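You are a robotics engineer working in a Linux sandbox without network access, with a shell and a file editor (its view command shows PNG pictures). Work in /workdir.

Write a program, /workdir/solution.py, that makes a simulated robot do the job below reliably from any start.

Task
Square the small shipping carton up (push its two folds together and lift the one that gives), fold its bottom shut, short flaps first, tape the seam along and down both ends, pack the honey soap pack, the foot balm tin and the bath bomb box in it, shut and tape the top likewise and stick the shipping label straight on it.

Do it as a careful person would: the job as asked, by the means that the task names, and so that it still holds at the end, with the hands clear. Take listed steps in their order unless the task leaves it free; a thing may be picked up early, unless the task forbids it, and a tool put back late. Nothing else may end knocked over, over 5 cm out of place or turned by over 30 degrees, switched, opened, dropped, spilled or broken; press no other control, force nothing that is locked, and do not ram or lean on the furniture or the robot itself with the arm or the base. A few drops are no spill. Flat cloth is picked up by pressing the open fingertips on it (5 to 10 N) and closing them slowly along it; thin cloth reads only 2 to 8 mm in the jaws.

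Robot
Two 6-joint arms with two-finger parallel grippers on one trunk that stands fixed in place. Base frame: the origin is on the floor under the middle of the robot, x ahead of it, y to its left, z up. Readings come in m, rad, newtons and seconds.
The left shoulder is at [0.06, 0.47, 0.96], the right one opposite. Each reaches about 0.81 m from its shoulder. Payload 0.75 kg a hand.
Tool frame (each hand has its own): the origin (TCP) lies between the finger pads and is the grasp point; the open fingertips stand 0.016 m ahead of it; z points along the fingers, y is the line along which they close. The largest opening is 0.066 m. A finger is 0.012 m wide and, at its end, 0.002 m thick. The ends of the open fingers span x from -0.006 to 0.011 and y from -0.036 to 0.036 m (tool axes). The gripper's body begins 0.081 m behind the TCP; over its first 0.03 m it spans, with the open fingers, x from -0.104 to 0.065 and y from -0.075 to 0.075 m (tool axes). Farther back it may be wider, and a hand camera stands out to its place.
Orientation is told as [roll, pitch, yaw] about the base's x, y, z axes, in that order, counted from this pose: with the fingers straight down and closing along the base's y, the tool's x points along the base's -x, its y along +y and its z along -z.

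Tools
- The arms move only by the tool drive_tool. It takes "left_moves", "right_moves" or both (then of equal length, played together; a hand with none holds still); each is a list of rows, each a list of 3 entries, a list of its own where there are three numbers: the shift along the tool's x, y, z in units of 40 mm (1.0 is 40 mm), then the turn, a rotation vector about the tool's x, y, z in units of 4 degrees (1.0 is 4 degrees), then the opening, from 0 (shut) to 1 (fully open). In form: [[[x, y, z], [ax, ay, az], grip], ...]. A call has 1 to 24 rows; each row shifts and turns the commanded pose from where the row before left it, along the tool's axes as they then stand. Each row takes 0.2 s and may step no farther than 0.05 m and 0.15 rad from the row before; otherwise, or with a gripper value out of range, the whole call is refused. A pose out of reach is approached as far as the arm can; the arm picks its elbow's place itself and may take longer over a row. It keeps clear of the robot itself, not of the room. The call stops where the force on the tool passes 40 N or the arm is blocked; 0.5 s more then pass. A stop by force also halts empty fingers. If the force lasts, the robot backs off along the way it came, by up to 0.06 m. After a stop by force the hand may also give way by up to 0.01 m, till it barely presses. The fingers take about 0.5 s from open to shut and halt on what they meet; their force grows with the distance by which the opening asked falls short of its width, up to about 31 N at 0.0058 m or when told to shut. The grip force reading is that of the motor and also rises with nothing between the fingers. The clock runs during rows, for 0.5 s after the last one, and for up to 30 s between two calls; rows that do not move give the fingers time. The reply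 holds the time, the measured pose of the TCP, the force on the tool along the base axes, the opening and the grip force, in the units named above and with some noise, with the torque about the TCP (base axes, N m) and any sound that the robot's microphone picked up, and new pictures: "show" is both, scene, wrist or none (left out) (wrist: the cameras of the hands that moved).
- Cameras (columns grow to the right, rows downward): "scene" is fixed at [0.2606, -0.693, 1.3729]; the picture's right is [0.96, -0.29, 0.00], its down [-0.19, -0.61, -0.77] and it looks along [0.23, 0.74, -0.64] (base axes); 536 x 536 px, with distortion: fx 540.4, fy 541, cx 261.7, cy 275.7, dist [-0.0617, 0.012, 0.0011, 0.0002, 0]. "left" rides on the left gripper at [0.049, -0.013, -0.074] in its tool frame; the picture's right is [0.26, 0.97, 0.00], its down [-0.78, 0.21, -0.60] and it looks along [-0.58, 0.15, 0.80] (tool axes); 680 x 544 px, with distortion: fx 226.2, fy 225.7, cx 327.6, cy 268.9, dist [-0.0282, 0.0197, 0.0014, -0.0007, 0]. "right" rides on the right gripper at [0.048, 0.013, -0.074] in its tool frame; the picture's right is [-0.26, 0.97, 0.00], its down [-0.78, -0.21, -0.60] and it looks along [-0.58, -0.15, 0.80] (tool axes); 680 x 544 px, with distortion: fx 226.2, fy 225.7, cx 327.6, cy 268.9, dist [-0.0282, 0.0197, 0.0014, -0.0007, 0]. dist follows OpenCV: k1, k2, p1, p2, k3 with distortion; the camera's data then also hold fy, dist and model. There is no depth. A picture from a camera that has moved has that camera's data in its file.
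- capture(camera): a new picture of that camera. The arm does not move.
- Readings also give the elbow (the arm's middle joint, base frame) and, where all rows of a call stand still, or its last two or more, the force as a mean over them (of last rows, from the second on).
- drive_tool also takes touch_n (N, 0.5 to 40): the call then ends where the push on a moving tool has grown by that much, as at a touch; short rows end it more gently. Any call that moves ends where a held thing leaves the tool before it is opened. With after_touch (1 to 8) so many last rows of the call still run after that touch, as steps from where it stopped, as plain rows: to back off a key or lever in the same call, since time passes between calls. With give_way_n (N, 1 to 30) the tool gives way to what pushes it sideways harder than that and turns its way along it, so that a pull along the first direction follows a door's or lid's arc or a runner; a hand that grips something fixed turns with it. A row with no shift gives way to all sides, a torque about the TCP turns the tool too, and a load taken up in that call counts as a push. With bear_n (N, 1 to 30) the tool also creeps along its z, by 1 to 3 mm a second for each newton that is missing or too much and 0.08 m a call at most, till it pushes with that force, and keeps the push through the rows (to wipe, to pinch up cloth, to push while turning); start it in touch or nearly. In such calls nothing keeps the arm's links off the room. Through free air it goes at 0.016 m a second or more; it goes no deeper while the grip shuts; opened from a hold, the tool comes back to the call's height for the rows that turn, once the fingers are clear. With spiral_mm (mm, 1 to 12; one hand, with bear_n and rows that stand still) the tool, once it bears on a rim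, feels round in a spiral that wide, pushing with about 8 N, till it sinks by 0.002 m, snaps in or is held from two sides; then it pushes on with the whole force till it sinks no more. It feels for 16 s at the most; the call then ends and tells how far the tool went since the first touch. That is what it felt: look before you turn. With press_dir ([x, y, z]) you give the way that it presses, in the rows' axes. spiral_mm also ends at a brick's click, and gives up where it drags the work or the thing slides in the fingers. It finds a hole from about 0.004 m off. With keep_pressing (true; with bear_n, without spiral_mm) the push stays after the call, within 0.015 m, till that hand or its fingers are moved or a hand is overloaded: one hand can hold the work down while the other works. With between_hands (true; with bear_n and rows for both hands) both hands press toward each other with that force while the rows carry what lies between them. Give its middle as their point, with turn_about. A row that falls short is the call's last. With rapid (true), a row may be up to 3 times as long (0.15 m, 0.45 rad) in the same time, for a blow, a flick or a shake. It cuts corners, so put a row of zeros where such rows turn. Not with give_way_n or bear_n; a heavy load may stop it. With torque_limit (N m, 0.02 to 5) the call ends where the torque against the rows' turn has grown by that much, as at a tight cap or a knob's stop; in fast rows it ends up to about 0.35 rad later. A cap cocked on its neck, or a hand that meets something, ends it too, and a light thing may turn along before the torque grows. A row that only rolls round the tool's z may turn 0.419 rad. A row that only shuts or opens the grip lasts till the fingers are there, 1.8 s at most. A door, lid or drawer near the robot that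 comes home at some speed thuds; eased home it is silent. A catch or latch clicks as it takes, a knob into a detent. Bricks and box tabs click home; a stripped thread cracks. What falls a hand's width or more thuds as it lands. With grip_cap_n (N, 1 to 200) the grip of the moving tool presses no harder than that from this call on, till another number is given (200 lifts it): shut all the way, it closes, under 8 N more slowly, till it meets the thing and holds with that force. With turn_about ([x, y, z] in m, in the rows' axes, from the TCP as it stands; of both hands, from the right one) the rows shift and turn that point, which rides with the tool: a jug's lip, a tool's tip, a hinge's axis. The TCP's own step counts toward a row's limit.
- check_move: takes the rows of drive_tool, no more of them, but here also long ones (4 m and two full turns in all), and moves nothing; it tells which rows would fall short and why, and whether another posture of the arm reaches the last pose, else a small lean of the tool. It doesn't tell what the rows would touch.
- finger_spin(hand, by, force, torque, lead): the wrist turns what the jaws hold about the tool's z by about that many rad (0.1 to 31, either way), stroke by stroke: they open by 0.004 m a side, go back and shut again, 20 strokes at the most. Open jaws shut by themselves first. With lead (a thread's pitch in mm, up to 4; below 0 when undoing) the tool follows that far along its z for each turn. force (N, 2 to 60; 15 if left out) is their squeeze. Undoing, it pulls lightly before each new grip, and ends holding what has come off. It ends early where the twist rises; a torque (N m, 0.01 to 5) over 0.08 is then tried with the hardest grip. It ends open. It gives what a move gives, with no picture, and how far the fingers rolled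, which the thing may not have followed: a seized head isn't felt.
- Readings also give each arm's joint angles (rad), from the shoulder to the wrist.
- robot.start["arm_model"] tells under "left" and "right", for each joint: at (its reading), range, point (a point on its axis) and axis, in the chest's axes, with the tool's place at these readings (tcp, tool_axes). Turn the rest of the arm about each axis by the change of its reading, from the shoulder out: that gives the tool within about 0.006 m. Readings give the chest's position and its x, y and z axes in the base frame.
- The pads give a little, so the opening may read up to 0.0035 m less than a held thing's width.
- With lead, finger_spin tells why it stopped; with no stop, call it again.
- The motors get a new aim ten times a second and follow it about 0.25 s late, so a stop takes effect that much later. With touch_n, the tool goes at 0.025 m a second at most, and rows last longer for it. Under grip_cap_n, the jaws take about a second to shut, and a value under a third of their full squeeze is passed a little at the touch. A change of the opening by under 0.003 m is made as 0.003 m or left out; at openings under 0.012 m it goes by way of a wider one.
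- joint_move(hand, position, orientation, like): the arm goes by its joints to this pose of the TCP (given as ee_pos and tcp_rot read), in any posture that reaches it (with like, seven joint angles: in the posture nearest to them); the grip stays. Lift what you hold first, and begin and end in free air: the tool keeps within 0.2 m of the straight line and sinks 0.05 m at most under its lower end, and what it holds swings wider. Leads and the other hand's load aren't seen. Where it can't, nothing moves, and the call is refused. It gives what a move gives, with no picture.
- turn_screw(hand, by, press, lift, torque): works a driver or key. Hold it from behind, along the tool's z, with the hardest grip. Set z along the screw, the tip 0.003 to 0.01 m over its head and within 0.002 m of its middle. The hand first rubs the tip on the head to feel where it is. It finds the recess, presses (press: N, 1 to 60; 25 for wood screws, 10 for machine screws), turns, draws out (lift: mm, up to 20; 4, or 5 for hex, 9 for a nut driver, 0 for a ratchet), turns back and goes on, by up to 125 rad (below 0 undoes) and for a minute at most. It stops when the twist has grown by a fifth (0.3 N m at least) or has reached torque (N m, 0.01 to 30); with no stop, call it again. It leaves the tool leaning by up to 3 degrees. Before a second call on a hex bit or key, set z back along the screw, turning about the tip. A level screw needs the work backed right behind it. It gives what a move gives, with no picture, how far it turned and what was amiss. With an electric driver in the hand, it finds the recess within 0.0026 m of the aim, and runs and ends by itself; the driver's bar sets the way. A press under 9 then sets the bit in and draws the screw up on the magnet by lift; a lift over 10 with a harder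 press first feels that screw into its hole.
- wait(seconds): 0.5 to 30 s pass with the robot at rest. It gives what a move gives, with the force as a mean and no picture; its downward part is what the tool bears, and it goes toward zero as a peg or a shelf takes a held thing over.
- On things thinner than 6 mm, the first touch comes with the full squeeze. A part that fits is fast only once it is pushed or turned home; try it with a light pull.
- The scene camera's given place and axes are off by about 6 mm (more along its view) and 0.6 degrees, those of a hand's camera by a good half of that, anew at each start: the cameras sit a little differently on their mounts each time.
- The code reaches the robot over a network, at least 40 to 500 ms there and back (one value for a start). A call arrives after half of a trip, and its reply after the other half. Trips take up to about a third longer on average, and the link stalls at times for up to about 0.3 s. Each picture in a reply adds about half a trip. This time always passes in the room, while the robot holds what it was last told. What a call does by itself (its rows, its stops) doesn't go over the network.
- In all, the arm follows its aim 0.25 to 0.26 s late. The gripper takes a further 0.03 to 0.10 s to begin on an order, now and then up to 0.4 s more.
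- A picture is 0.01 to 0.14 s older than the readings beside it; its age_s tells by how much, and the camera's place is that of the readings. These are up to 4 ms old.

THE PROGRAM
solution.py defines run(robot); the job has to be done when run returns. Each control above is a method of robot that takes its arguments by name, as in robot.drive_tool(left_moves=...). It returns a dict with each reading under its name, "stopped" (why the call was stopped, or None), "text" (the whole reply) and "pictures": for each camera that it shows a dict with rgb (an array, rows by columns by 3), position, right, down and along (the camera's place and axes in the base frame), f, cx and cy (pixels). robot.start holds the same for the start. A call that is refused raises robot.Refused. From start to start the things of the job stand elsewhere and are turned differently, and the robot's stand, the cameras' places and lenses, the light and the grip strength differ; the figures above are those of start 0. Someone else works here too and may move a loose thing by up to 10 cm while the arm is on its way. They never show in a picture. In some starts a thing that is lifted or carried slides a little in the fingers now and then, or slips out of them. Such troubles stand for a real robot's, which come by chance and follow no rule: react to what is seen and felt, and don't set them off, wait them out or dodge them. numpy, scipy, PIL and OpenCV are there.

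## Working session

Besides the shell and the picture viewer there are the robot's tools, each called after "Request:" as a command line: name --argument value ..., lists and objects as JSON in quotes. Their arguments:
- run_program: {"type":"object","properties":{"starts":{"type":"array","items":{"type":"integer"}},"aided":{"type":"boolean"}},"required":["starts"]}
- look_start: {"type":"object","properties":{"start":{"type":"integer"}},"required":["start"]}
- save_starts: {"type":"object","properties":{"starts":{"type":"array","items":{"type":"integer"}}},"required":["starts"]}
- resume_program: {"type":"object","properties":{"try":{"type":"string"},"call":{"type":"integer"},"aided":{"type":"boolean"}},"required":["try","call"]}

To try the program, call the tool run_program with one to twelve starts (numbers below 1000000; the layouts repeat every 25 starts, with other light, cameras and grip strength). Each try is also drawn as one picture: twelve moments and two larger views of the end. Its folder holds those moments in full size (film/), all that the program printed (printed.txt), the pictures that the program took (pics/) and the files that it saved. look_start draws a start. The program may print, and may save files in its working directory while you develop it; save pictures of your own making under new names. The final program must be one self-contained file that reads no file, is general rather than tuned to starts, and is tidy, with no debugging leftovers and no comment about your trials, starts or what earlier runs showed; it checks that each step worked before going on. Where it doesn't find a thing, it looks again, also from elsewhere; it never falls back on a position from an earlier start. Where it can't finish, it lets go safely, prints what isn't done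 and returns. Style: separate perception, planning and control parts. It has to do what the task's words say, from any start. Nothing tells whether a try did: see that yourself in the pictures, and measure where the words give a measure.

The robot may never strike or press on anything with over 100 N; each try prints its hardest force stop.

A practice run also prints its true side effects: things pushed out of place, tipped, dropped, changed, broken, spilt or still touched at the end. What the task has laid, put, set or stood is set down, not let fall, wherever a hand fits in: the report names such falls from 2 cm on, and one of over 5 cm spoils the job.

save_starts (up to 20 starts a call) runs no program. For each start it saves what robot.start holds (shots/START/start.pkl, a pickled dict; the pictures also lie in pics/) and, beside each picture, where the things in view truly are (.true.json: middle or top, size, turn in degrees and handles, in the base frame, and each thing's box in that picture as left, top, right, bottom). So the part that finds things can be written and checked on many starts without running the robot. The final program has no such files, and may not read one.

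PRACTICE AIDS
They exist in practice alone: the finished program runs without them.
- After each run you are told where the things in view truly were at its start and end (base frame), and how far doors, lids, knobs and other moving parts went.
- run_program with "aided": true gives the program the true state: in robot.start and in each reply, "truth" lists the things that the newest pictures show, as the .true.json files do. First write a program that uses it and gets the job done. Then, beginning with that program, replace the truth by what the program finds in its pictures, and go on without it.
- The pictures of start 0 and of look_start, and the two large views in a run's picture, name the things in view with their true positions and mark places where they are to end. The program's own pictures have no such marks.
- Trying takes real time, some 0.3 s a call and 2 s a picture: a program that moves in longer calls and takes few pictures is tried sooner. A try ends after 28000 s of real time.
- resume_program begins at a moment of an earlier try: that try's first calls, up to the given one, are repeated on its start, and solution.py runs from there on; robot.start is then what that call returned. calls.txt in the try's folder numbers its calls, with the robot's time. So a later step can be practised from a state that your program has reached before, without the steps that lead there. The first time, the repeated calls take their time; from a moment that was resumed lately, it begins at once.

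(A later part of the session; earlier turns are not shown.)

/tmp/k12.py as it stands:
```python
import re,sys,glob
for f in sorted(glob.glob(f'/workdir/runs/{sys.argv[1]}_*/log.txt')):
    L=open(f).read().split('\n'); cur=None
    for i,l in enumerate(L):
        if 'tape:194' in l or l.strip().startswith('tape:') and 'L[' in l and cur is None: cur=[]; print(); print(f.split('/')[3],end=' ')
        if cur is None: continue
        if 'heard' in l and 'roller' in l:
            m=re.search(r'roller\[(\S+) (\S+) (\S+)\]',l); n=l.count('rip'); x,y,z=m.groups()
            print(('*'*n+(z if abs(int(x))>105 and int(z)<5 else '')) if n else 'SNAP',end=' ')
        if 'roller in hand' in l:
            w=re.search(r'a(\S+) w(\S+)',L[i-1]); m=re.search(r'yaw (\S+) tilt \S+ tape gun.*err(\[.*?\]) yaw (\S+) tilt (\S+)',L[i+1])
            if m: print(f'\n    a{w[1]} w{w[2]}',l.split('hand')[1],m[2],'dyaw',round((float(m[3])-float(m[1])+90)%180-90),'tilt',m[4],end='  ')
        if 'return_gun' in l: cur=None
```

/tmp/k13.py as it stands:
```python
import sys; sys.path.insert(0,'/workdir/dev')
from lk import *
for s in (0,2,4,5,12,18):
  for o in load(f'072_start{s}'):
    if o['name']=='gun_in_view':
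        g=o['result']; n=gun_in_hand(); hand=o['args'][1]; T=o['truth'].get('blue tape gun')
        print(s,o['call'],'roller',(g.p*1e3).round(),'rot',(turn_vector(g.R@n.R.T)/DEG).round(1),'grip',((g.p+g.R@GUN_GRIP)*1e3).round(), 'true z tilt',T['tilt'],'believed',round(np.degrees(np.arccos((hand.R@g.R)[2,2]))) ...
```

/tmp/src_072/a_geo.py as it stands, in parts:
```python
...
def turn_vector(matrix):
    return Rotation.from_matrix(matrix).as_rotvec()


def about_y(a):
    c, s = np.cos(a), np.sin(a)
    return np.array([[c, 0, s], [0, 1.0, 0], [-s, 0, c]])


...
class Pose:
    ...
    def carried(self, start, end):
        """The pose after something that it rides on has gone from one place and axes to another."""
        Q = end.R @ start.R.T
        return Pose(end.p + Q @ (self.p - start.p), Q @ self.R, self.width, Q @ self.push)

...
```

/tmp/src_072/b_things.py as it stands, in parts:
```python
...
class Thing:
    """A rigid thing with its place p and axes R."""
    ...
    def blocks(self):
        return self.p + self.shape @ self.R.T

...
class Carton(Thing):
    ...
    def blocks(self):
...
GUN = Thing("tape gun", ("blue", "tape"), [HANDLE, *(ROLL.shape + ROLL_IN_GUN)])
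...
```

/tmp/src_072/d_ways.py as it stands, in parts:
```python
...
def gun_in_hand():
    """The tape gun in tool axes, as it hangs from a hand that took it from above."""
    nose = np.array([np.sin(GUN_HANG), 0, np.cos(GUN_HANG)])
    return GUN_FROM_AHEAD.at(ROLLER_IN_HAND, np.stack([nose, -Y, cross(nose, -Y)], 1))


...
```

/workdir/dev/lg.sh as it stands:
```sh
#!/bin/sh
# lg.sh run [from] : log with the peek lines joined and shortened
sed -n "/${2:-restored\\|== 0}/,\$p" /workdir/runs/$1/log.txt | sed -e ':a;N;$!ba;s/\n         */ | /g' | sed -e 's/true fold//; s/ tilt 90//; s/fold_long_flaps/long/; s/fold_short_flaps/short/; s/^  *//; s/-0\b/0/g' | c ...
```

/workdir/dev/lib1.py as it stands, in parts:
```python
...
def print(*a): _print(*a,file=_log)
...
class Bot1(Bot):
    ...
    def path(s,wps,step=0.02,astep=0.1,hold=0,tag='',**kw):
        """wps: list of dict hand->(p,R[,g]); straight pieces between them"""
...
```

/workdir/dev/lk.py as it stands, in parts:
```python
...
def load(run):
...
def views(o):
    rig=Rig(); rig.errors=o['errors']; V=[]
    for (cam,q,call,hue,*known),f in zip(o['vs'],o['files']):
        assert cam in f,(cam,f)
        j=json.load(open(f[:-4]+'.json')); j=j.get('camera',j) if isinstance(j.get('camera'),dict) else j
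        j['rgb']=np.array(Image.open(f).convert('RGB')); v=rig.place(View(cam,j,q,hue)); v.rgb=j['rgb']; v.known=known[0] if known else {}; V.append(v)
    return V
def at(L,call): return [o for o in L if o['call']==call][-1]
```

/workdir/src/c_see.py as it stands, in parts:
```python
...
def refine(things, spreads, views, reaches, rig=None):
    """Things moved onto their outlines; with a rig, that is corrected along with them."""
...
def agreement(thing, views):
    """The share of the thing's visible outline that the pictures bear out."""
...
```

```bash
cd /workdir && sh dev/lg.sh 072_start4 "== 6" 200 | head -120
```

```text
== 6 tape the seam of the bottom #595 t911 cpu136
confirm #601 t920 tape gun [551 -601 769] 4 err[-3 -5 0] yaw 5.0 tilt 0 agree 0.89 0s
ready for fetch_gun #602 right room 12 
fetch_gun:135 #603 R[500 -623 762] lag[0 -1 0] a0.3 w46.4 F[0 0 0]
fetch_gun:136 #604 R[499 -623 761] lag[0 -1 1] a0.3 w22.0 F[1 -2 6]
fetch_gun:139 #605 R[499 -623 840] lag[0 0 1] a0.5 w22.0 F[1 0 -6]
fetch_gun:141 #606 R[499 -625 1024] lag[0 1 -2] a0.4 w22.0 F[1 -1 -5]
gun_in_view #618 t949 tape gun [605 -219 1111] 76 err[1 -9 -4] yaw 76.0 tilt 100 agree 0.65 3s
!! FAILED the work is out of reach make_way:128 < sight_gun:160 < tape:192 #618
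let_go:167 #619 L[436 -35 1124] lag[1 2 1] a0.2 w65.9 F[0 1 0]
free_hands:290 #620 L[420 -15 1169] lag[0 0 0] a0.2 w65.9 F[0 0 -1]
free_hands:290 #621 R[584 -229 1222] lag[-1 0 1] a0.3 w22.0 F[-4 0 -6]
STOP stopped in row 24 (right hand): the held thing left the tool; the commanded pose is now th #623 left[418 -12 1166] F[-1 1 -2] right[502 -616 1033] F[-2 1 -1]
!! FAILED a move was stopped: stopped in row 24 (right hand): the held thing left the tool; the commanded pose is now the measured one take:121 < follow:144 < follow:61 < glide:208 < swing:200 < trave
== end #623 t970 cpu140
```

```bash
cd /workdir && sh dev/lg.sh 072_start12 "== 6" 220 | tail -45; ls runs/072_start12 runs/072_start12/film; cat runs/072_start12/printed.txt | tail; tail -5 runs/072_start4/calls.txt
```

```text
confirm #1135 t1944 carton [403 -18 790] az-34.4 [89 52 53 92 96] err[-3 2 -2]~1  90.7 [54 53 96 96] [? 90 90 90] yaw -34.0 agree 0.97 0s
ready for tape #1137 left room 12 
tape:194 #1138 L[346 19 865] lag[0 2 -7] a0.7 w30.3 F[0 0 7]
press [0 0 0] #1139 L[346 20 858] lag[0 2 0] a0.6 w30.3 F[2 -4 14]
locate #1143 t1956 carton [404 -17 790] az-34.4 [89 90 90 90 90] err[-2 3 -2]~0  90.7 [91 91 96 96] [? 90 90 ?] yaw -34.0 agree 0.96 0s
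set_roller:171 #1144 R[578 -123 969] lag[-1 0 1] a0.3 w21.8 F[0 1 -3]
heard rip #1146 roller[128 3 -64]
press [-18 12 0] #1149 R[559 -109 973] lag[0 -2 -3] a2.5 w22.1 F[7 -2 -4]
roller in hand [169 22 103] | [-2 2 -2]~1  90.7 [91 91 96 96] [? ? 90 ?] yaw -34.0 tape gun [571 -128 913] 144 err[3 -6 5] yaw 120.0 tilt 94
heard rip, snap, rip, rip #1151 roller[128 1 -4]
roll_end:184 #1151 R[558 -107 1031] lag[1 -3 -1] a2.1 w22.4 F[4 -2 -6]
heard rip #1152 roller[105 0 22]
set_roller:171 #1152 R[528 -89 1059] lag[1 -1 -5] a0.1 w21.8 F[3 1 -2]
heard rip #1153 roller[103 0 20]
press [0 0 3] #1154 R[527 -91 1057] lag[2 1 0] a0.5 w21.8 F[-1 0 -2]
roller in hand [176 21 108] | [-2 2 -2]~0  90.7 [91 91 96 96] [? ? 90 ?] yaw -34.0 tape gun [540 -113 991] 151 err[5 -8 -1] yaw 130.0 tilt 92
heard rip #1156 roller[58 0 13]
tape:200 #1156 R[476 -54 1061] lag[-3 2 -1] a0.7 w21.8 F[3 2 4]
tape:202 #1157 L[333 30 941] lag[0 0 0] a0.3 w66.0 F[1 -2 0]
tape:205 #1163 L[447 44 840] lag[-2 -2 1] a0.3 w44.9 F[0 1 2]
press [0 0 0] #1164 L[448 44 840] lag[-2 -2 1] a0.3 w45.9 F[1 0 10]
heard rip, rip #1165 roller[-2 0 15]
tape:208 #1165 R[402 -3 1064] lag[-1 1 -3] a0.1 w21.8 F[2 1 4]
heard rip, rip #1166 roller[-49 2 16]
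tape:208 #1166 R[358 30 1065] lag[-4 1 -4] a0.3 w21.8 F[-1 -2 5]
heard rip #1167 roller[-107 -1 11]
tape:208 #1167 R[309 61 1060] lag[1 -2 2] a0.3 w21.8 F[0 0 2]
set_roller:171 #1168 R[170 154 973] lag[1 1 5] a0.9 w21.8 F[0 -1 -3]
heard rip #1169 roller[-121 0 -10]
press [24 -16 0] #1173 R[197 139 983] lag[-2 -1 -5] a2.4 w22.4 F[-5 6 -4]
roller in hand [164 31 101] | [-2 2 -2]~1  90.7 [90 91 96 96] [? ? 90 ?] yaw -34.0 tape gun [233 101 966] -34 err[-13 5 13] yaw -35.0 tilt 88
heard rip, snap, rip #1175 roller[-123 3 -65]
roll_end:184 #1175 R[200 139 920] lag[-5 0 -2] a1.0 w22.8 F[-6 4 -1]
heard snap #1176 roller[-189 0 40]
tape:210 #1176 R[252 100 1077] lag[-1 0 0] a0.2 w22.1 F[0 0 -6]
tape:211 #1177 L[458 60 881] lag[-2 -1 0] a0.3 w44.9 F[0 0 -2]
STOP stopped in row 7 (right hand): the held thing left the tool; the commanded pose is now the #1182 left[462 55 886] F[0 0 -1] right[433 -578 899] F[1 1 1]
!! FAILED a move was stopped: stopped in row 7 (right hand): the held thing left the tool; the commanded pose is now the measured one take:121 < follow:144 < follow:61 < return_gun:148 < tape:213 #1182
let_go:167 #1183 L[460 60 885] lag[-3 -1 -5] a0.7 w64.9 F[2 -1 0]
free_hands:290 #1184 L[472 78 930] lag[-1 -1 7] a0.7 w64.9 F[1 0 0]
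free_hands:290 #1185 R[438 -577 972] lag[-4 2 -15] a2.8 w0.0 F[0 0 0]
return_gun:148 #1189 R[432 -576 894] lag[-1 1 -2] a0.4 w0.0 F[0 0 2]
STOP stopped in row 16 (right hand): the force on the tool passed its limit at 46 N (the readin #1190 left[474 73 936] F[-1 0 0] right[442 -580 811] F[1 0 3]
!! FAILED a move was stopped: stopped in row 16 (right hand): the force on the tool passed its limit at 46 N (the readings are from after the stop); the commanded pose is now the measured one take:121 < follow:144 < foll
== end #1190 t2056 cpu174
runs/072_start12:
calls.txt
film
film.png
log.txt
looks.pkl
pics
printed.txt
solution.py
state.pkl

runs/072_start12/film:
00_0s.png
01_264s.png
02_560s.png
03_909s.png
04_1095s.png
05_1319s.png
06_1455s.png
07_1706s.png
08_1771s.png
09_1920s.png
10_1957s.png
11_2056s.png
gave up at tape the seam of the top
619 955.5 s drive_tool
620 956.9 s drive_tool
621 958.3 s drive_tool
622 964.2 s drive_tool
623 970.1 s drive_tool
```

```bash
cd /workdir && export OMP_NUM_THREADS=1 && python3 /tmp/k12.py 072; echo; python3 /tmp/k13.py
```

```text
072_start0 
    a2.1 w22.2  [167 20 106] [1 -12 -3] dyaw -22 tilt 92  **-5 * 
    a0.7 w21.6  [169 19 107] [3 -15 -3] dyaw -12 tilt 91  ** ** ** * *-9 *-12 
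    a2.0 w22.8  [154 32 98] [-14 2 17] dyaw -3 tilt 87  *-67 SNAP 
072_start0 *-62 
    a2.4 w22.2  [164 20 115] [1 -11 -2] dyaw -19 tilt 93  *** * 
    a0.4 w21.6  [165 20 116] [4 -11 -2] dyaw 10 tilt 90  ** ** ** * *-9 *-3 
    a2.2 w22.2  [154 29 109] [-11 -0 14] dyaw -2 tilt 84  SNAP 
072_start12 
    a2.6 w22.1  [169 20 100] [6 -7 -1] dyaw -13 tilt 92  **-1 * 
    a0.3 w21.8  [172 19 102] [8 -8 -3] dyaw -1 tilt 91  ** ** ** * *-8 
    a2.3 w22.4  [158 31 95] [-12 6 14] dyaw -3 tilt 85  *-64 SNAP 
072_start12 *-64 
    a2.5 w22.1  [169 22 103] [3 -6 5] dyaw -26 tilt 94  ***-4 * * 
    a0.5 w21.8  [176 21 108] [5 -8 -1] dyaw -16 tilt 92  * ** ** * *-10 
    a2.4 w22.4  [164 31 101] [-13 5 13] dyaw -1 tilt 88  **-65 SNAP 
072_start18 
    a1.8 w22.0  [143 20 139] [7 -3 -3] dyaw -18 tilt 92  **2 * 
    a0.5 w21.7  [145 20 141] [9 -5 -3] dyaw -7 tilt 91  ** ** ** * *-7 
    a1.6 w22.0  [136 29 132] [-7 7 13] dyaw -1 tilt 90  *-69 SNAP 
072_start18 *-66 *-62 
    a2.1 w22.4  [149 16 132] [4 -12 -4] dyaw -12 tilt 91  * 
    a0.5 w21.7  [149 16 132] [9 -13 -3] dyaw 26 tilt 89  ** ** ** * *-6 
    a2.0 w22.8  [135 29 121] [-9 8 22] dyaw -9 tilt 81  SNAP 
072_start2 
    a2.2 w22.1  [167 21 96] [7 -8 2] dyaw -6 tilt 91  **-3 * 
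    a0.3 w21.8  [171 20 99] [9 -10 -2] dyaw -14 tilt 91  ** ** ** * *-8 
    a2.0 w22.7  [160 30 93] [-4 4 14] dyaw -1 tilt 89  *-66 SNAP 
072_start2 *-63 
    a2.4 w22.4  [162 20 108] [8 -9 2] dyaw -21 tilt 92  ***-2 * 
    a0.2 w21.8  [166 20 111] [10 -9 -3] dyaw 12 tilt 90  ** ** ** * *-11 
    a2.4 w22.7  [151 32 102] [-11 7 17] dyaw -3 tilt 85  SNAP 
072_start5 
    a2.0 w22.7  [148 15 131] [10 -13 -3] dyaw 38 tilt 89  
    a0.8 w21.6  [151 15 134] [15 -16 -3] dyaw 53 tilt 87  
    a2.2 w23.0  [135 28 123] [-4 8 22] dyaw -9 tilt 78  
072_start5 
    a1.8 w22.4  [149 18 129] [9 -12 -2] dyaw -16 tilt 91  *-32 * 
    a0.2 w21.6  [151 17 131] [12 -13 -3] dyaw 28 tilt 89  ** ** ** * *-2 
    a2.2 w23.0  [136 31 120] [-2 9 20] dyaw -9 tilt 82  SNAP 
0 642 roller [169.  33. 108.] rot [3.6 4.2 3.9] grip [ 6. -2.  1.] true z tilt 87 believed 85 err in tool [ 7.  2. -7.]
0 1150 roller [165.  32. 118.] rot [6.1 1.2 5.1] grip [ 9. -2.  1.] true z tilt 90 believed 87 err in tool [ 8.  4. -7.]
2 580 roller [172.  32.  94.] rot [6.4 9.3 5.1] grip [ 2. -3. -0.] true z tilt 82 believed 80 err in tool [ 5. -1. -6.]
2 590 roller [168.  32.  98.] rot [3.1 7.5 2.4] grip [-1. -1.  1.] true z tilt 93 believed 92 err in tool [ 2. -1. -1.]
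2 1074 roller [163.  33. 111.] rot [5.5 3.4 4.6] grip [ 2. -1.  0.] true z tilt 89 believed 86 err in tool [ 6. -1. -3.]
4 618 roller [142.  30. 144.] rot [ 2.4 -9.   1.4] grip [ 7. -0.  3.] true z tilt 100 believed 98 err in tool [ 7. -7. -2.]
5 1079 roller [147.  31. 137.] rot [ 4.5 -7.1  4.3] grip [ 9. -2. -1.] true z tilt 98 believed 96 err in tool [ 2. -3. -1.]
5 1090 roller [148.  31. 136.] rot [ 9.5 -6.4  9.5] grip [11. -4. -3.] true z tilt 91 believed 88 err in tool [ 7. -3. -3.]
5 1219 roller [149.  33. 133.] rot [ 4.9 -6.3  5.1] grip [ 9. -1. -3.] true z tilt 98 believed 95 err in tool [ 2. -3. -1.]
5 1230 roller [149.  32. 132.] rot [ 6.1 -6.1  6.7] grip [10. -3. -4.] true z tilt 93 believed 90 err in tool [ 4. -3. -2.]
12 617 roller [174.  34.  99.] rot [8.7 7.9 6.8] grip [ 7. -1. -0.] true z tilt 85 believed 82 err in tool [ 6.  3. -5.]
12 627 roller [170.  33. 103.] rot [6.4 6.2 4.8] grip [ 5. -1. -0.] true z tilt 93 believed 92 err in tool [ 3.  2. -0.]
12 1118 roller [174.  33. 101.] rot [6.7 6.8 5.3] grip [ 8. -1. -0.] true z tilt 85 believed 82 err in tool [ 5.  2. -4.]
12 1129 roller [170.  31. 105.] rot [4.6 5.  3. ] grip [ 6. -1. -1.] true z tilt 93 believed 92 err in tool [3. 2. 1.]
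18 651 roller [145.  31. 141.] rot [ 3.8 -7.6  3.3] grip [ 8. -1.  3.] true z tilt 99 believed 97 err in tool [ 5. -1.  3.]
18 662 roller [144.  30. 141.] rot [ 1.  -7.8  0.9] grip [ 6. -2.  3.] true z tilt 92 believed 90 err in tool [ 1. -1.  4.]
18 1195 roller [150.  30. 136.] rot [ 4.3 -6.4  3.5] grip [10. -2. -0.] true z tilt 98 believed 96 err in tool [ 6. -0.  0.]
18 1204 roller [149.  30. 135.] rot [ 7.5 -5.9  7.4] grip [10. -4. -1.] true z tilt 92 believed 89 err in tool [ 8. -1. -2.]
```

```bash
cd /workdir && export OMP_NUM_THREADS=1 && cat dev/tr.py | head -30; cat > /tmp/k14.py <<'E'
import sys; sys.path.insert(0,'/workdir/dev')
from lk import *
import c_see
def fit(gun,hand,views,spread,shape=None):
    base=gun_in_hand(); base=Thing(gun.name,gun.colours,shape if shape is not None else base.shape).at(base.p,base.R)
    G=[]
    for a in range(-21,22,7):
        g=Thing(gun.name,gun.colours,base.blocks()).at(hand.p,hand.R@about_y(a*DEG)); g.step_axes=hand.R; G.append(g)
    found=max((refine([g],[spread],views,(14,10,7,5,3))[0] for g in G),key=lambda o:agreement(o,views))
    return base.carried(ORIGIN,found).carried(hand,ORIGIN),agreement(found,views)
if __name__=='__main__':
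  for s in (0,2,4,5,12,18):
    for o in load(f'072_start{s}'):
      if o['name']=='gun_in_view':
        V=views(o); gun,hand=o['args']; T=o['truth'].get('blue tape gun'); n=gun_in_hand(); out=f"{s:2} {o['call']:4}"
        for spread,shape in (([.003,.001,.003,.05*DEG,5*DEG,.05*DEG],None),([.003,.001,.003,.05*DEG,5*DEG,.05*DEG],GUN.shape)):
            g,ag=fit(gun,hand,V,np.array(spread),shape)
            out+=f" | roller {(g.p*1e3).round()} rot {(turn_vector(g.R@n.R.T)/DEG).round(0)} dtilt {np.degrees(np.arccos((hand.R@g.R)[2,2]))-T['tilt']:.1f} err {((g.carried(ORIGIN,hand).p+(hand.R@g.R)@[-.1415,.0505,0]-T['centre'])@hand.R*1e3).round()} ag {ag:.2f}"
        print(out,flush=True)
E
python3 /tmp/k14.py
```

```text
"""truth helpers for the new src"""
import sys,pickle,json,glob,time; sys.path.insert(0,'/workdir/src'); sys.path.insert(0,'/workdir/dev')
import numpy as np
np.set_printoptions(precision=3,suppress=True,linewidth=200)
def truth(lst): return {t['name'].replace('small shipping carton','C'):t for t in lst or []}
def overlay(view,things,rgb=None,k=1):
    import cv2
    from c_see import Outline
    im=(view.rgb if rgb is None else rgb).copy()
    im=cv2.resize(im,None,fx=k,fy=k)
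    for t in things:
        for u in Outline(view,t,t.blocks(),0.004).pixels: cv2.circle(im,tuple(np.round((u+0.5)*k-0.5).astype(int).tolist()),0 if k<1.5 else 1,(255,0,0),-1)
    return im
def sheet(ims,cols,w=450,path='/tmp/a.png'):
    import cv2
    from PIL import Image
    ims=[cv2.resize(i,(w,int(i.shape[0]*w/i.shape[1])),interpolation=cv2.INTER_AREA) for i in ims]; h=max(i.shape[0] for i in ims)
    W=np.zeros((h*((len(ims)+cols-1)//cols),w*cols,3),np.uint8)
    for n,i in enumerate(ims): W[h*(n//cols):h*(n//cols)+i.shape[0],w*(n%cols):w*(n%cols+1)]=i
    Image.fromarray(W).save(path)
 0  642 | roller [170.  33. 110.] rot [-0.  4.  0.] dtilt -0.7 err [ 6.  3. -3.] ag 0.56 | roller [180.  32.  99.] rot [ 0.  7. -0.] dtilt -4.1 err [12.  3. -7.] ag 0.54
 0 1150 | roller [163.  32. 119.] rot [ 0. -0. -0.] dtilt -0.5 err [ 5.  4. -3.] ag 0.54 | roller [165.  31. 121.] rot [ 0. -1. -0.] dtilt -0.2 err [ 7.  4. -1.] ag 0.45
 2  580 | roller [171.  31.  96.] rot [-0.  8.  0.] dtilt -0.2 err [ 1. -1. -1.] ag 0.60 | roller [173.  31.  98.] rot [ 0.  8. -0.] dtilt -0.0 err [ 3. -1.  1.] ag 0.48
 2  590 | roller [170.  32.  97.] rot [-0.  8.  0.] dtilt -0.9 err [ 1. -1.  2.] ag 0.57 | roller [172.  32.  99.] rot [ 0.  8. -0.] dtilt -0.8 err [ 4. -1.  4.] ag 0.52
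 2 1074 | roller [161.  33. 112.] rot [ 0.  2. -0.] dtilt -1.2 err [ 3. -1. -0.] ag 0.52 | roller [162.  33. 115.] rot [ 0.  1. -0.] dtilt -0.6 err [ 4. -1.  2.] ag 0.41
 4  618 | roller [143.  31. 143.] rot [ 0. -9.  0.] dtilt -1.0 err [ 6. -8. -3.] ag 0.60 | roller [146.  31. 144.] rot [ 0. -9. -0.] dtilt -1.6 err [ 8. -8. -1.] ag 0.64
 5 1079 | roller [147.  31. 138.] rot [ 0. -8.  0.] dtilt -0.2 err [-1. -3.  2.] ag 0.37 | roller [156.  31. 136.] rot [ 0. -7. -0.] dtilt -1.7 err [ 5. -3.  3.] ag 0.36
 5 1090 | roller [148.  31. 137.] rot [ 0. -8. -0.] dtilt -0.2 err [ 1. -3.  3.] ag 0.39 | roller [152.  31. 138.] rot [ 0. -7. -0.] dtilt -1.0 err [ 4. -3.  5.] ag 0.40
 5 1219 | roller [149.  32. 135.] rot [ 0. -7.  0.] dtilt -1.0 err [-0. -3.  3.] ag 0.37 | roller [156.  32. 135.] rot [ 0. -6. -0.] dtilt -2.3 err [ 4. -3.  6.] ag 0.36
 5 1230 | roller [147.  31. 135.] rot [ 0. -8. -0.] dtilt -0.3 err [-0. -3.  3.] ag 0.38 | roller [151.  31. 134.] rot [ 0. -7. -0.] dtilt -1.8 err [ 1. -3.  4.] ag 0.40
12  617 | roller [173.  33. 102.] rot [-0.  6.  0.] dtilt -0.1 err [2. 3. 2.] ag 0.53 | roller [174.  33. 104.] rot [-0.  5.  0.] dtilt 0.3 err [3. 3. 3.] ag 0.55
12  627 | roller [170.  33. 103.] rot [-0.  5.  0.] dtilt 0.6 err [0. 3. 3.] ag 0.56 | roller [174.  32. 103.] rot [0. 5. 0.] dtilt -0.1 err [3. 2. 5.] ag 0.55
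12 1118 | roller [173.  33. 103.] rot [-0.  5.  0.] dtilt -0.8 err [1. 2. 1.] ag 0.57 | roller [186.  32.  89.] rot [0. 9. 0.] dtilt -4.9 err [ 9.  2. -4.] ag 0.39
12 1129 | roller [170.  32. 103.] rot [ 0.  5. -0.] dtilt -0.1 err [0. 2. 2.] ag 0.53 | roller [173.  32. 104.] rot [ 0.  5. -0.] dtilt -0.4 err [3. 2. 4.] ag 0.48
18  651 | roller [145.  32. 140.] rot [ 0. -8.  0.] dtilt -0.6 err [ 3. -0.  3.] ag 0.49 | roller [149.  32. 139.] rot [ 0. -7.  0.] dtilt -1.9 err [5. 0. 4.] ag 0.45
18  662 | roller [144.  31. 141.] rot [-0. -8. -0.] dtilt -1.3 err [ 0. -1.  5.] ag 0.55 | roller [144.  31. 145.] rot [-0. -9. -0.] dtilt 0.2 err [ 2. -0.  7.] ag 0.54
18 1195 | roller [149.  32. 134.] rot [ 0. -7.  0.] dtilt -0.9 err [2. 1. 2.] ag 0.51 | roller [152.  32. 135.] rot [ 0. -7.  0.] dtilt -1.2 err [4. 1. 3.] ag 0.50
18 1204 | roller [146.  30. 137.] rot [ 0. -8. -0.] dtilt -0.1 err [2. 0. 2.] ag 0.57 | roller [147.  30. 139.] rot [ 0. -8. -0.] dtilt 0.2 err [3. 0. 4.] ag 0.49
```

```bash
cd /workdir && for s in 5 12 0 18; do echo "--- $s"; sh dev/lg.sh 072_start$s "== 2" 200 | sed '/== 3/q' | grep -v "drag\|confirm" | cut -c1-190 | head -$([ $s = 5 ] && echo 48 || echo 16); done
```

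```text
--- 5
== 2 square the carton up #212 t388 cpu83
ready for bring #224 right room 12 to [383 -311 746] -102
press [0 0 -3] #227 R[546 -203 762] lag[2 1 0] a0.5 w0.0 F[-4 -2 9]
locate #237 t439 carton [378 -300 745] az-103.5 [0 1 -1 0 3] err[5 1 -1]~2  2.0 [0 0 ? 0] [0 0 ? 0] yaw -103.0 tilt 0 agree 0.96 1s
ready for bring #248 right room 12 to [330 -255 746] -103
press [0 0 1] #251 R[380 -302 767] lag[-2 1 -1] a0.5 w0.0 F[3 3 7]
locate #262 t480 carton [331 -254 745] az-102.9 [0 0 -1 0 3] err[4 0 -2]~1  2.0 [0 0 ? 0] [0 0 0 0] yaw ? tilt ? agree 0.96 1s
ready for open_out #280 right room 12 
open_out:35 #281 R[281 -459 758] lag[1 0 0] a0.5 w65.9 F[-1 -1 1] L[379 -53 756] lag[0 -1 1] a0.2 w65.9 F[-4 5 3]
press [0 0 0] [0 0 -1] #283 L[380 -53 756] lag[-1 -1 1] a0.4 w65.9 F[-4 6 11] R[282 -460 756] lag[1 0 0] a0.3 w65.6 F[-2 -1 5]
open_out:38 #286 R[281 -461 806] lag[1 0 1] a0.6 w65.9 F[-1 1 1] L[363 -70 757] lag[15 11 0] a1.5 w65.9 F[-3 -1 6]
open_out:39 #287 L[380 -52 794] lag[-1 -2 -2] a0.5 w65.9 F[3 -3 -1] R[283 -462 847] lag[-1 1 1] a0.5 w65.9 F[-1 0 -2]
locate #295 t536 carton [317 -278 745] az-100.9 [0 0 -1 0 3] err[4 1 -1]~2  2.0 [0 1 0 0] [0 0 0 0] yaw -101.0 tilt 0 agree 0.98 2s
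ready for open_out #309 right room 12 
open_out:35 #310 R[276 -487 757] lag[0 1 1] a0.4 w65.9 F[-2 2 1] L[360 -76 757] lag[-3 -1 0] a0.6 w65.9 F[-3 6 4]
press [0 0 0] [0 0 -2] #312 L[361 -76 756] lag[-4 -1 1] a0.2 w65.9 F[2 -1 9] R[277 -487 756] lag[-1 2 0] a0.4 w65.6 F[-1 -1 10]
open_out:38 #315 R[275 -487 806] lag[1 0 1] a0.3 w65.9 F[-2 1 0] L[334 -95 756] lag[22 13 1] a2.2 w65.9 F[-3 -2 5]
open_out:39 #316 L[357 -77 796] lag[0 0 -4] a0.3 w65.9 F[3 -4 -2] R[277 -489 845] lag[-1 2 2] a0.5 w65.9 F[-1 0 -2]
locate #324 t587 carton [303 -300 745] az-96.7 [0 0 -1 0 3] err[5 1 -1]~2  2.0 [1 1 0 0] [0 0 0 0] yaw -97.0 tilt 0 agree 0.98 2s
ready for bring #333 right room 12 to [310 -300 745] -100
press [0 0 -2] #336 R[322 -136 762] lag[0 0 0] a0.1 w0.0 F[0 0 14]
locate #348 t634 carton [314 -303 745] az-98.5 [0 0 -1 0 3] err[5 1 -2]~2  2.0 [0 1 ? 0] [0 0 ? 0] yaw -99.0 tilt 0 agree 0.96 1s
ready for bring #357 right room 12 to [330 -250 745] -99
press [0 0 2] #360 R[312 -302 767] lag[1 0 0] a0.1 w0.0 F[1 0 4]
locate #370 t668 carton [331 -253 745] az-98.6 [1 0 -1 0 3] err[4 1 -1]~2  2.0 [0 0 ? 0] [0 0 0 0] yaw -99.0 tilt 0 agree 0.96 1s
ready for open_out #382 right room 12 
open_out:35 #383 R[299 -462 757] lag[1 0 1] a0.1 w65.9 F[-1 1 1] L[362 -49 756] lag[-1 -2 1] a0.4 w65.9 F[-1 3 1]
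press [0 0 0] [0 0 0] #384 L[363 -50 757] lag[-1 -1 0] a0.3 w65.9 F[-1 4 12] R[299 -463 757] lag[1 0 1] a0.1 w65.9 F[0 0 2]
open_out:38 #387 R[299 -465 807] lag[0 1 2] a0.4 w65.9 F[-1 0 0] L[340 -70 757] lag[21 14 1] a2.0 w65.9 F[-4 -4 4]
open_out:39 #388 L[362 -50 795] lag[0 0 -3] a0.3 w65.9 F[2 -4 -1] R[301 -466 847] lag[-2 2 1] a0.7 w65.9 F[1 1 -2]
locate #396 t714 carton [321 -270 745] az-96.3 [1 0 -1 0 4] err[4 1 -1]~2  2.0 [0 1 0 0] [0 0 0 0] yaw -96.0 tilt 0 agree 0.98 1s
ready for bring #409 right room 12 to [330 -271 745] -100
press [0 0 -2] #412 R[339 -107 763] lag[1 1 0] a0.3 w0.0 F[-1 -1 10]
locate #424 t766 carton [334 -276 744] az-99.8 [0 0 -1 0 4] err[5 0 -2]~2  2.0 [0 0 ? 0] [0 0 0 0] yaw -100.0 tilt 0 agree 0.98 1s
ready for bring #434 right room 12 to [330 -250 745] -100
press [0 0 2] #437 R[333 -275 767] lag[1 -1 0] a0.1 w0.0 F[2 2 4]
locate #447 t801 carton [330 -250 745] az-99.2 [0 -1 -1 0 4] err[4 1 -2]~2  2.0 [0 0 ? 0] [0 0 0 0] yaw -99.0 tilt 0 agree 0.96 1s
ready for open_out #463 right room 12 
open_out:35 #464 R[294 -460 758] lag[1 0 0] a0.4 w65.9 F[-1 0 1] L[360 -47 756] lag[4 -2 1] a0.9 w65.9 F[-1 4 1]
press [0 0 0] [0 0 -1] #466 L[361 -48 757] lag[3 -1 0] a0.7 w65.9 F[-3 4 11] R[295 -460 756] lag[1 0 0] a0.7 w65.6 F[-3 -2 9]
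open_out:38 #469 R[295 -463 807] lag[0 1 1] a0.4 w65.9 F[-1 1 1] L[342 -67 757] lag[21 13 0] a1.9 w65.9 F[-2 -3 9]
open_out:39 #470 L[364 -46 790] lag[0 -2 2] a0.6 w65.9 F[1 -1 -1] R[296 -463 847] lag[-1 1 1] a0.2 w65.9 F[0 0 -1]
locate #478 t853 carton [318 -270 745] az-95.2 [0 -1 -1 0 3] err[4 1 -2]~2  2.0 [1 0 0 0] [0 0 0 0] yaw -95.0 tilt 0 agree 0.98 1s
ready for bring #491 right room 12 to [329 -271 744] -100
press [0 0 -3] #494 R[333 -107 762] lag[1 2 0] a0.4 w0.0 F[0 -1 11]
locate #506 t900 carton [339 -275 744] az-96.6 [0 -1 -1 0 3] err[4 0 -2]~2  2.0 [0 0 ? 0] [0 0 ? 0] yaw -97.0 tilt 0 agree 0.97 1s
ready for bring #517 right room 12 to [331 -272 744] -100
press [0 0 -3] #521 R[319 -437 762] lag[2 -1 1] a0.2 w0.0 F[-1 1 10]
--- 12
== 2 square the carton up #149 t269 cpu81
ready for bring #159 right room 12 to [419 -217 747] -100
press [0 0 -2] #162 R[442 -385 762] lag[2 1 0] a0.3 w0.0 F[-2 0 12]
locate #172 t312 carton [431 -220 747] az-103.7 [1 1 0 0 1] err[-3 1 0]~2  2.0 [0 0 ? 0] [0 0 ? 0] yaw -104.0 tilt 0 agree 0.99 1s
ready for bring #183 right room 12 to [422 -218 746] -100
press [0 0 -4] #187 R[468 -60 761] lag[1 1 0] a0.3 w0.0 F[-2 -2 10]
locate #199 t355 carton [422 -218 746] az-99.9 [0 0 0 0 2] err[-2 0 0]~2  2.0 [0 0 0 0] [0 0 ? 0] yaw -100.0 tilt 0 agree 0.98 1s
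ready for bring #208 right room 12 to [385 -225 746] -100
press [0 0 1] #211 R[421 -218 766] lag[1 1 0] a0.4 w0.0 F[-1 -1 10]
locate #221 t389 carton [384 -224 747] az-102.6 [1 0 -1 0 2] err[-3 1 0]~1  2.0 [0 0 0 0] [0 0 ? 0] yaw -103.0 tilt 0 agree 0.98 1s
ready for open_out #238 right room 12 
open_out:35 #239 R[338 -430 758] lag[0 1 1] a0.6 w66.0 F[-2 0 1] L[430 -23 757] lag[-1 0 0] a0.2 w66.0 F[-4 3 2]
press [0 0 0] [0 0 -2] #241 L[430 -23 756] lag[-1 0 1] a0.3 w66.0 F[0 2 12] R[339 -431 757] lag[-1 2 0] a0.7 w66.0 F[0 -1 10]
STOP stopped in row 5 (right hand): the force on the tool passed its limit at 40 N (the reading #242 left[431 -32 759] F[3 -3 3] right[331 -425 754] F[0 2 1]
!! FAILED a move was stopped: stopped in row 5 (right hand): the force on the tool passed its limit at 40 N (the readings are from after the stop); the commanded pose is now the measured one
let_go:167 #243 L[431 -28 763] lag[-1 1 -7] a0.4 w66.0 F[2 -2 -2]
--- 0
== 2 square the carton up #187 t333 cpu92
ready for bring #197 right room 12 to [455 -120 746] -96
press [0 0 2] #200 R[475 -145 767] lag[1 2 -1] a0.4 w0.0 F[0 0 4]
locate #211 t376 carton [453 -120 747] az-95.7 [1 2 1 2 2] err[-7 -1 0]~2  2.0 [0 0 0 0] [0 0 0 0] yaw -95.0 tilt 0 agree 0.99 1s
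ready for open_out #226 right room 12 
open_out:35 #227 R[431 -331 758] lag[1 2 0] a0.4 w66.0 F[0 0 1] L[473 87 757] lag[0 -2 0] a0.3 w66.0 F[-6 5 5]
press [0 0 0] [0 0 -1] #229 L[474 87 757] lag[-1 -2 0] a0.2 w66.0 F[-1 3 14] R[432 -331 757] lag[0 2 0] a0.2 w66.0 F[-2 -1 10]
open_out:38 #232 R[432 -331 808] lag[-1 0 0] a0.4 w66.0 F[0 1 1] L[466 72 757] lag[7 8 0] a0.9 w65.7 F[-3 0 5]
open_out:39 #233 L[472 82 793] lag[1 2 -1] a0.3 w65.7 F[3 -2 -1] R[431 -332 848] lag[0 0 0] a0.3 w66.0 F[0 1 0]
locate #241 t424 carton [451 -117 769] az-96.3 [19 2 1 2 3] err[-6 -1 0]~2  19.6 [0 0 0 0] [0 0 0 0] yaw -96.0 tilt 0 agree 0.97 1s
ready for bend #256 right room 12 
bend:47 #257 R[432 -288 803] lag[1 1 0] a0.3 w66.0 F[0 1 1] L[471 88 757] lag[3 -4 0] a0.8 w64.8 F[-7 6 7]
press [0 0 0] #258 L[471 88 757] lag[2 -3 0] a0.4 w64.8 F[-6 5 14]
bend:51 #259 R[438 -220 868] lag[2 -2 -1] a0.2 w66.0 F[-1 -2 -1] L[474 84 758] lag[-2 -5 0] a0.6 w65.4 F[-5 9 9]
bend:52 #260 R[450 -127 905] lag[0 -1 -3] a0.5 w66.3 F[-4 -7 10] L[475 86 758] lag[-2 0 -2] a0.5 w66.0 F[3 3 10]
press [0 0 -1] #262 R[451 -125 901] lag[-1 -3 0] a0.2 w66.0 F[1 -2 17]
--- 18
== 2 square the carton up #147 t265 cpu71
ready for bring #159 right room 9 to [464 -314 745] -52
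press [0 0 -4] #162 R[631 -453 761] lag[1 0 0] a0.4 w0.0 F[-2 -1 9]
locate #172 t317 carton [414 -326 746] az-38.2 [2 1 1 2 0] err[-2 2 -1]~1  2.0 [0 0 ? 0] [0 0 ? 0] yaw -39.0 tilt 0 agree 0.99 1s
ready for bring #181 right room 12 to [355 -330 746] -68
press [0 0 -2] #184 R[478 -511 762] lag[1 0 1] a0.5 w0.0 F[-1 0 8]
locate #194 t348 carton [324 -331 746] az-59.8 [2 1 1 2 1] err[-3 0 -1]~1  2.0 [0 0 ? 0] [0 0 ? 0] yaw -60.0 tilt 0 agree 0.93 1s
ready for bring #205 right room 12 to [381 -347 746] -90
press [0 0 -1] #208 R[331 -137 763] lag[1 2 0] a0.4 w0.0 F[-1 -1 8]
locate #220 t389 carton [408 -364 746] az-81.4 [2 2 1 3 0] err[-2 2 -1]~1  2.0 [0 0 ? 0] [0 0 ? 0] yaw -82.0 tilt 0 agree 0.96 1s
ready for bring #230 right room 6 to [364 -364 746] -100
press [0 0 -2] #233 R[431 -528 763] lag[2 0 0] a0.2 w0.0 F[0 0 12]
locate #243 t422 carton [380 -373 746] az-107.0 [2 2 1 3 1] err[-2 0 -1]~1  2.0 [0 0 ? 0] [0 0 ? 0] yaw -107.0 tilt 0 agree 0.99 1s
ready for bring #251 right room 9 to [363 -368 746] -100
press [0 0 -1] #254 R[427 -215 764] lag[1 1 0] a0.2 w0.0 F[-1 -1 12]
locate #265 t455 carton [361 -367 746] az-101.3 [2 2 1 3 1] err[-2 1 -1]~1  2.0 [0 0 ? 0] [0 0 ? 0] yaw -102.0 tilt 0 agree 0.96 1s
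```

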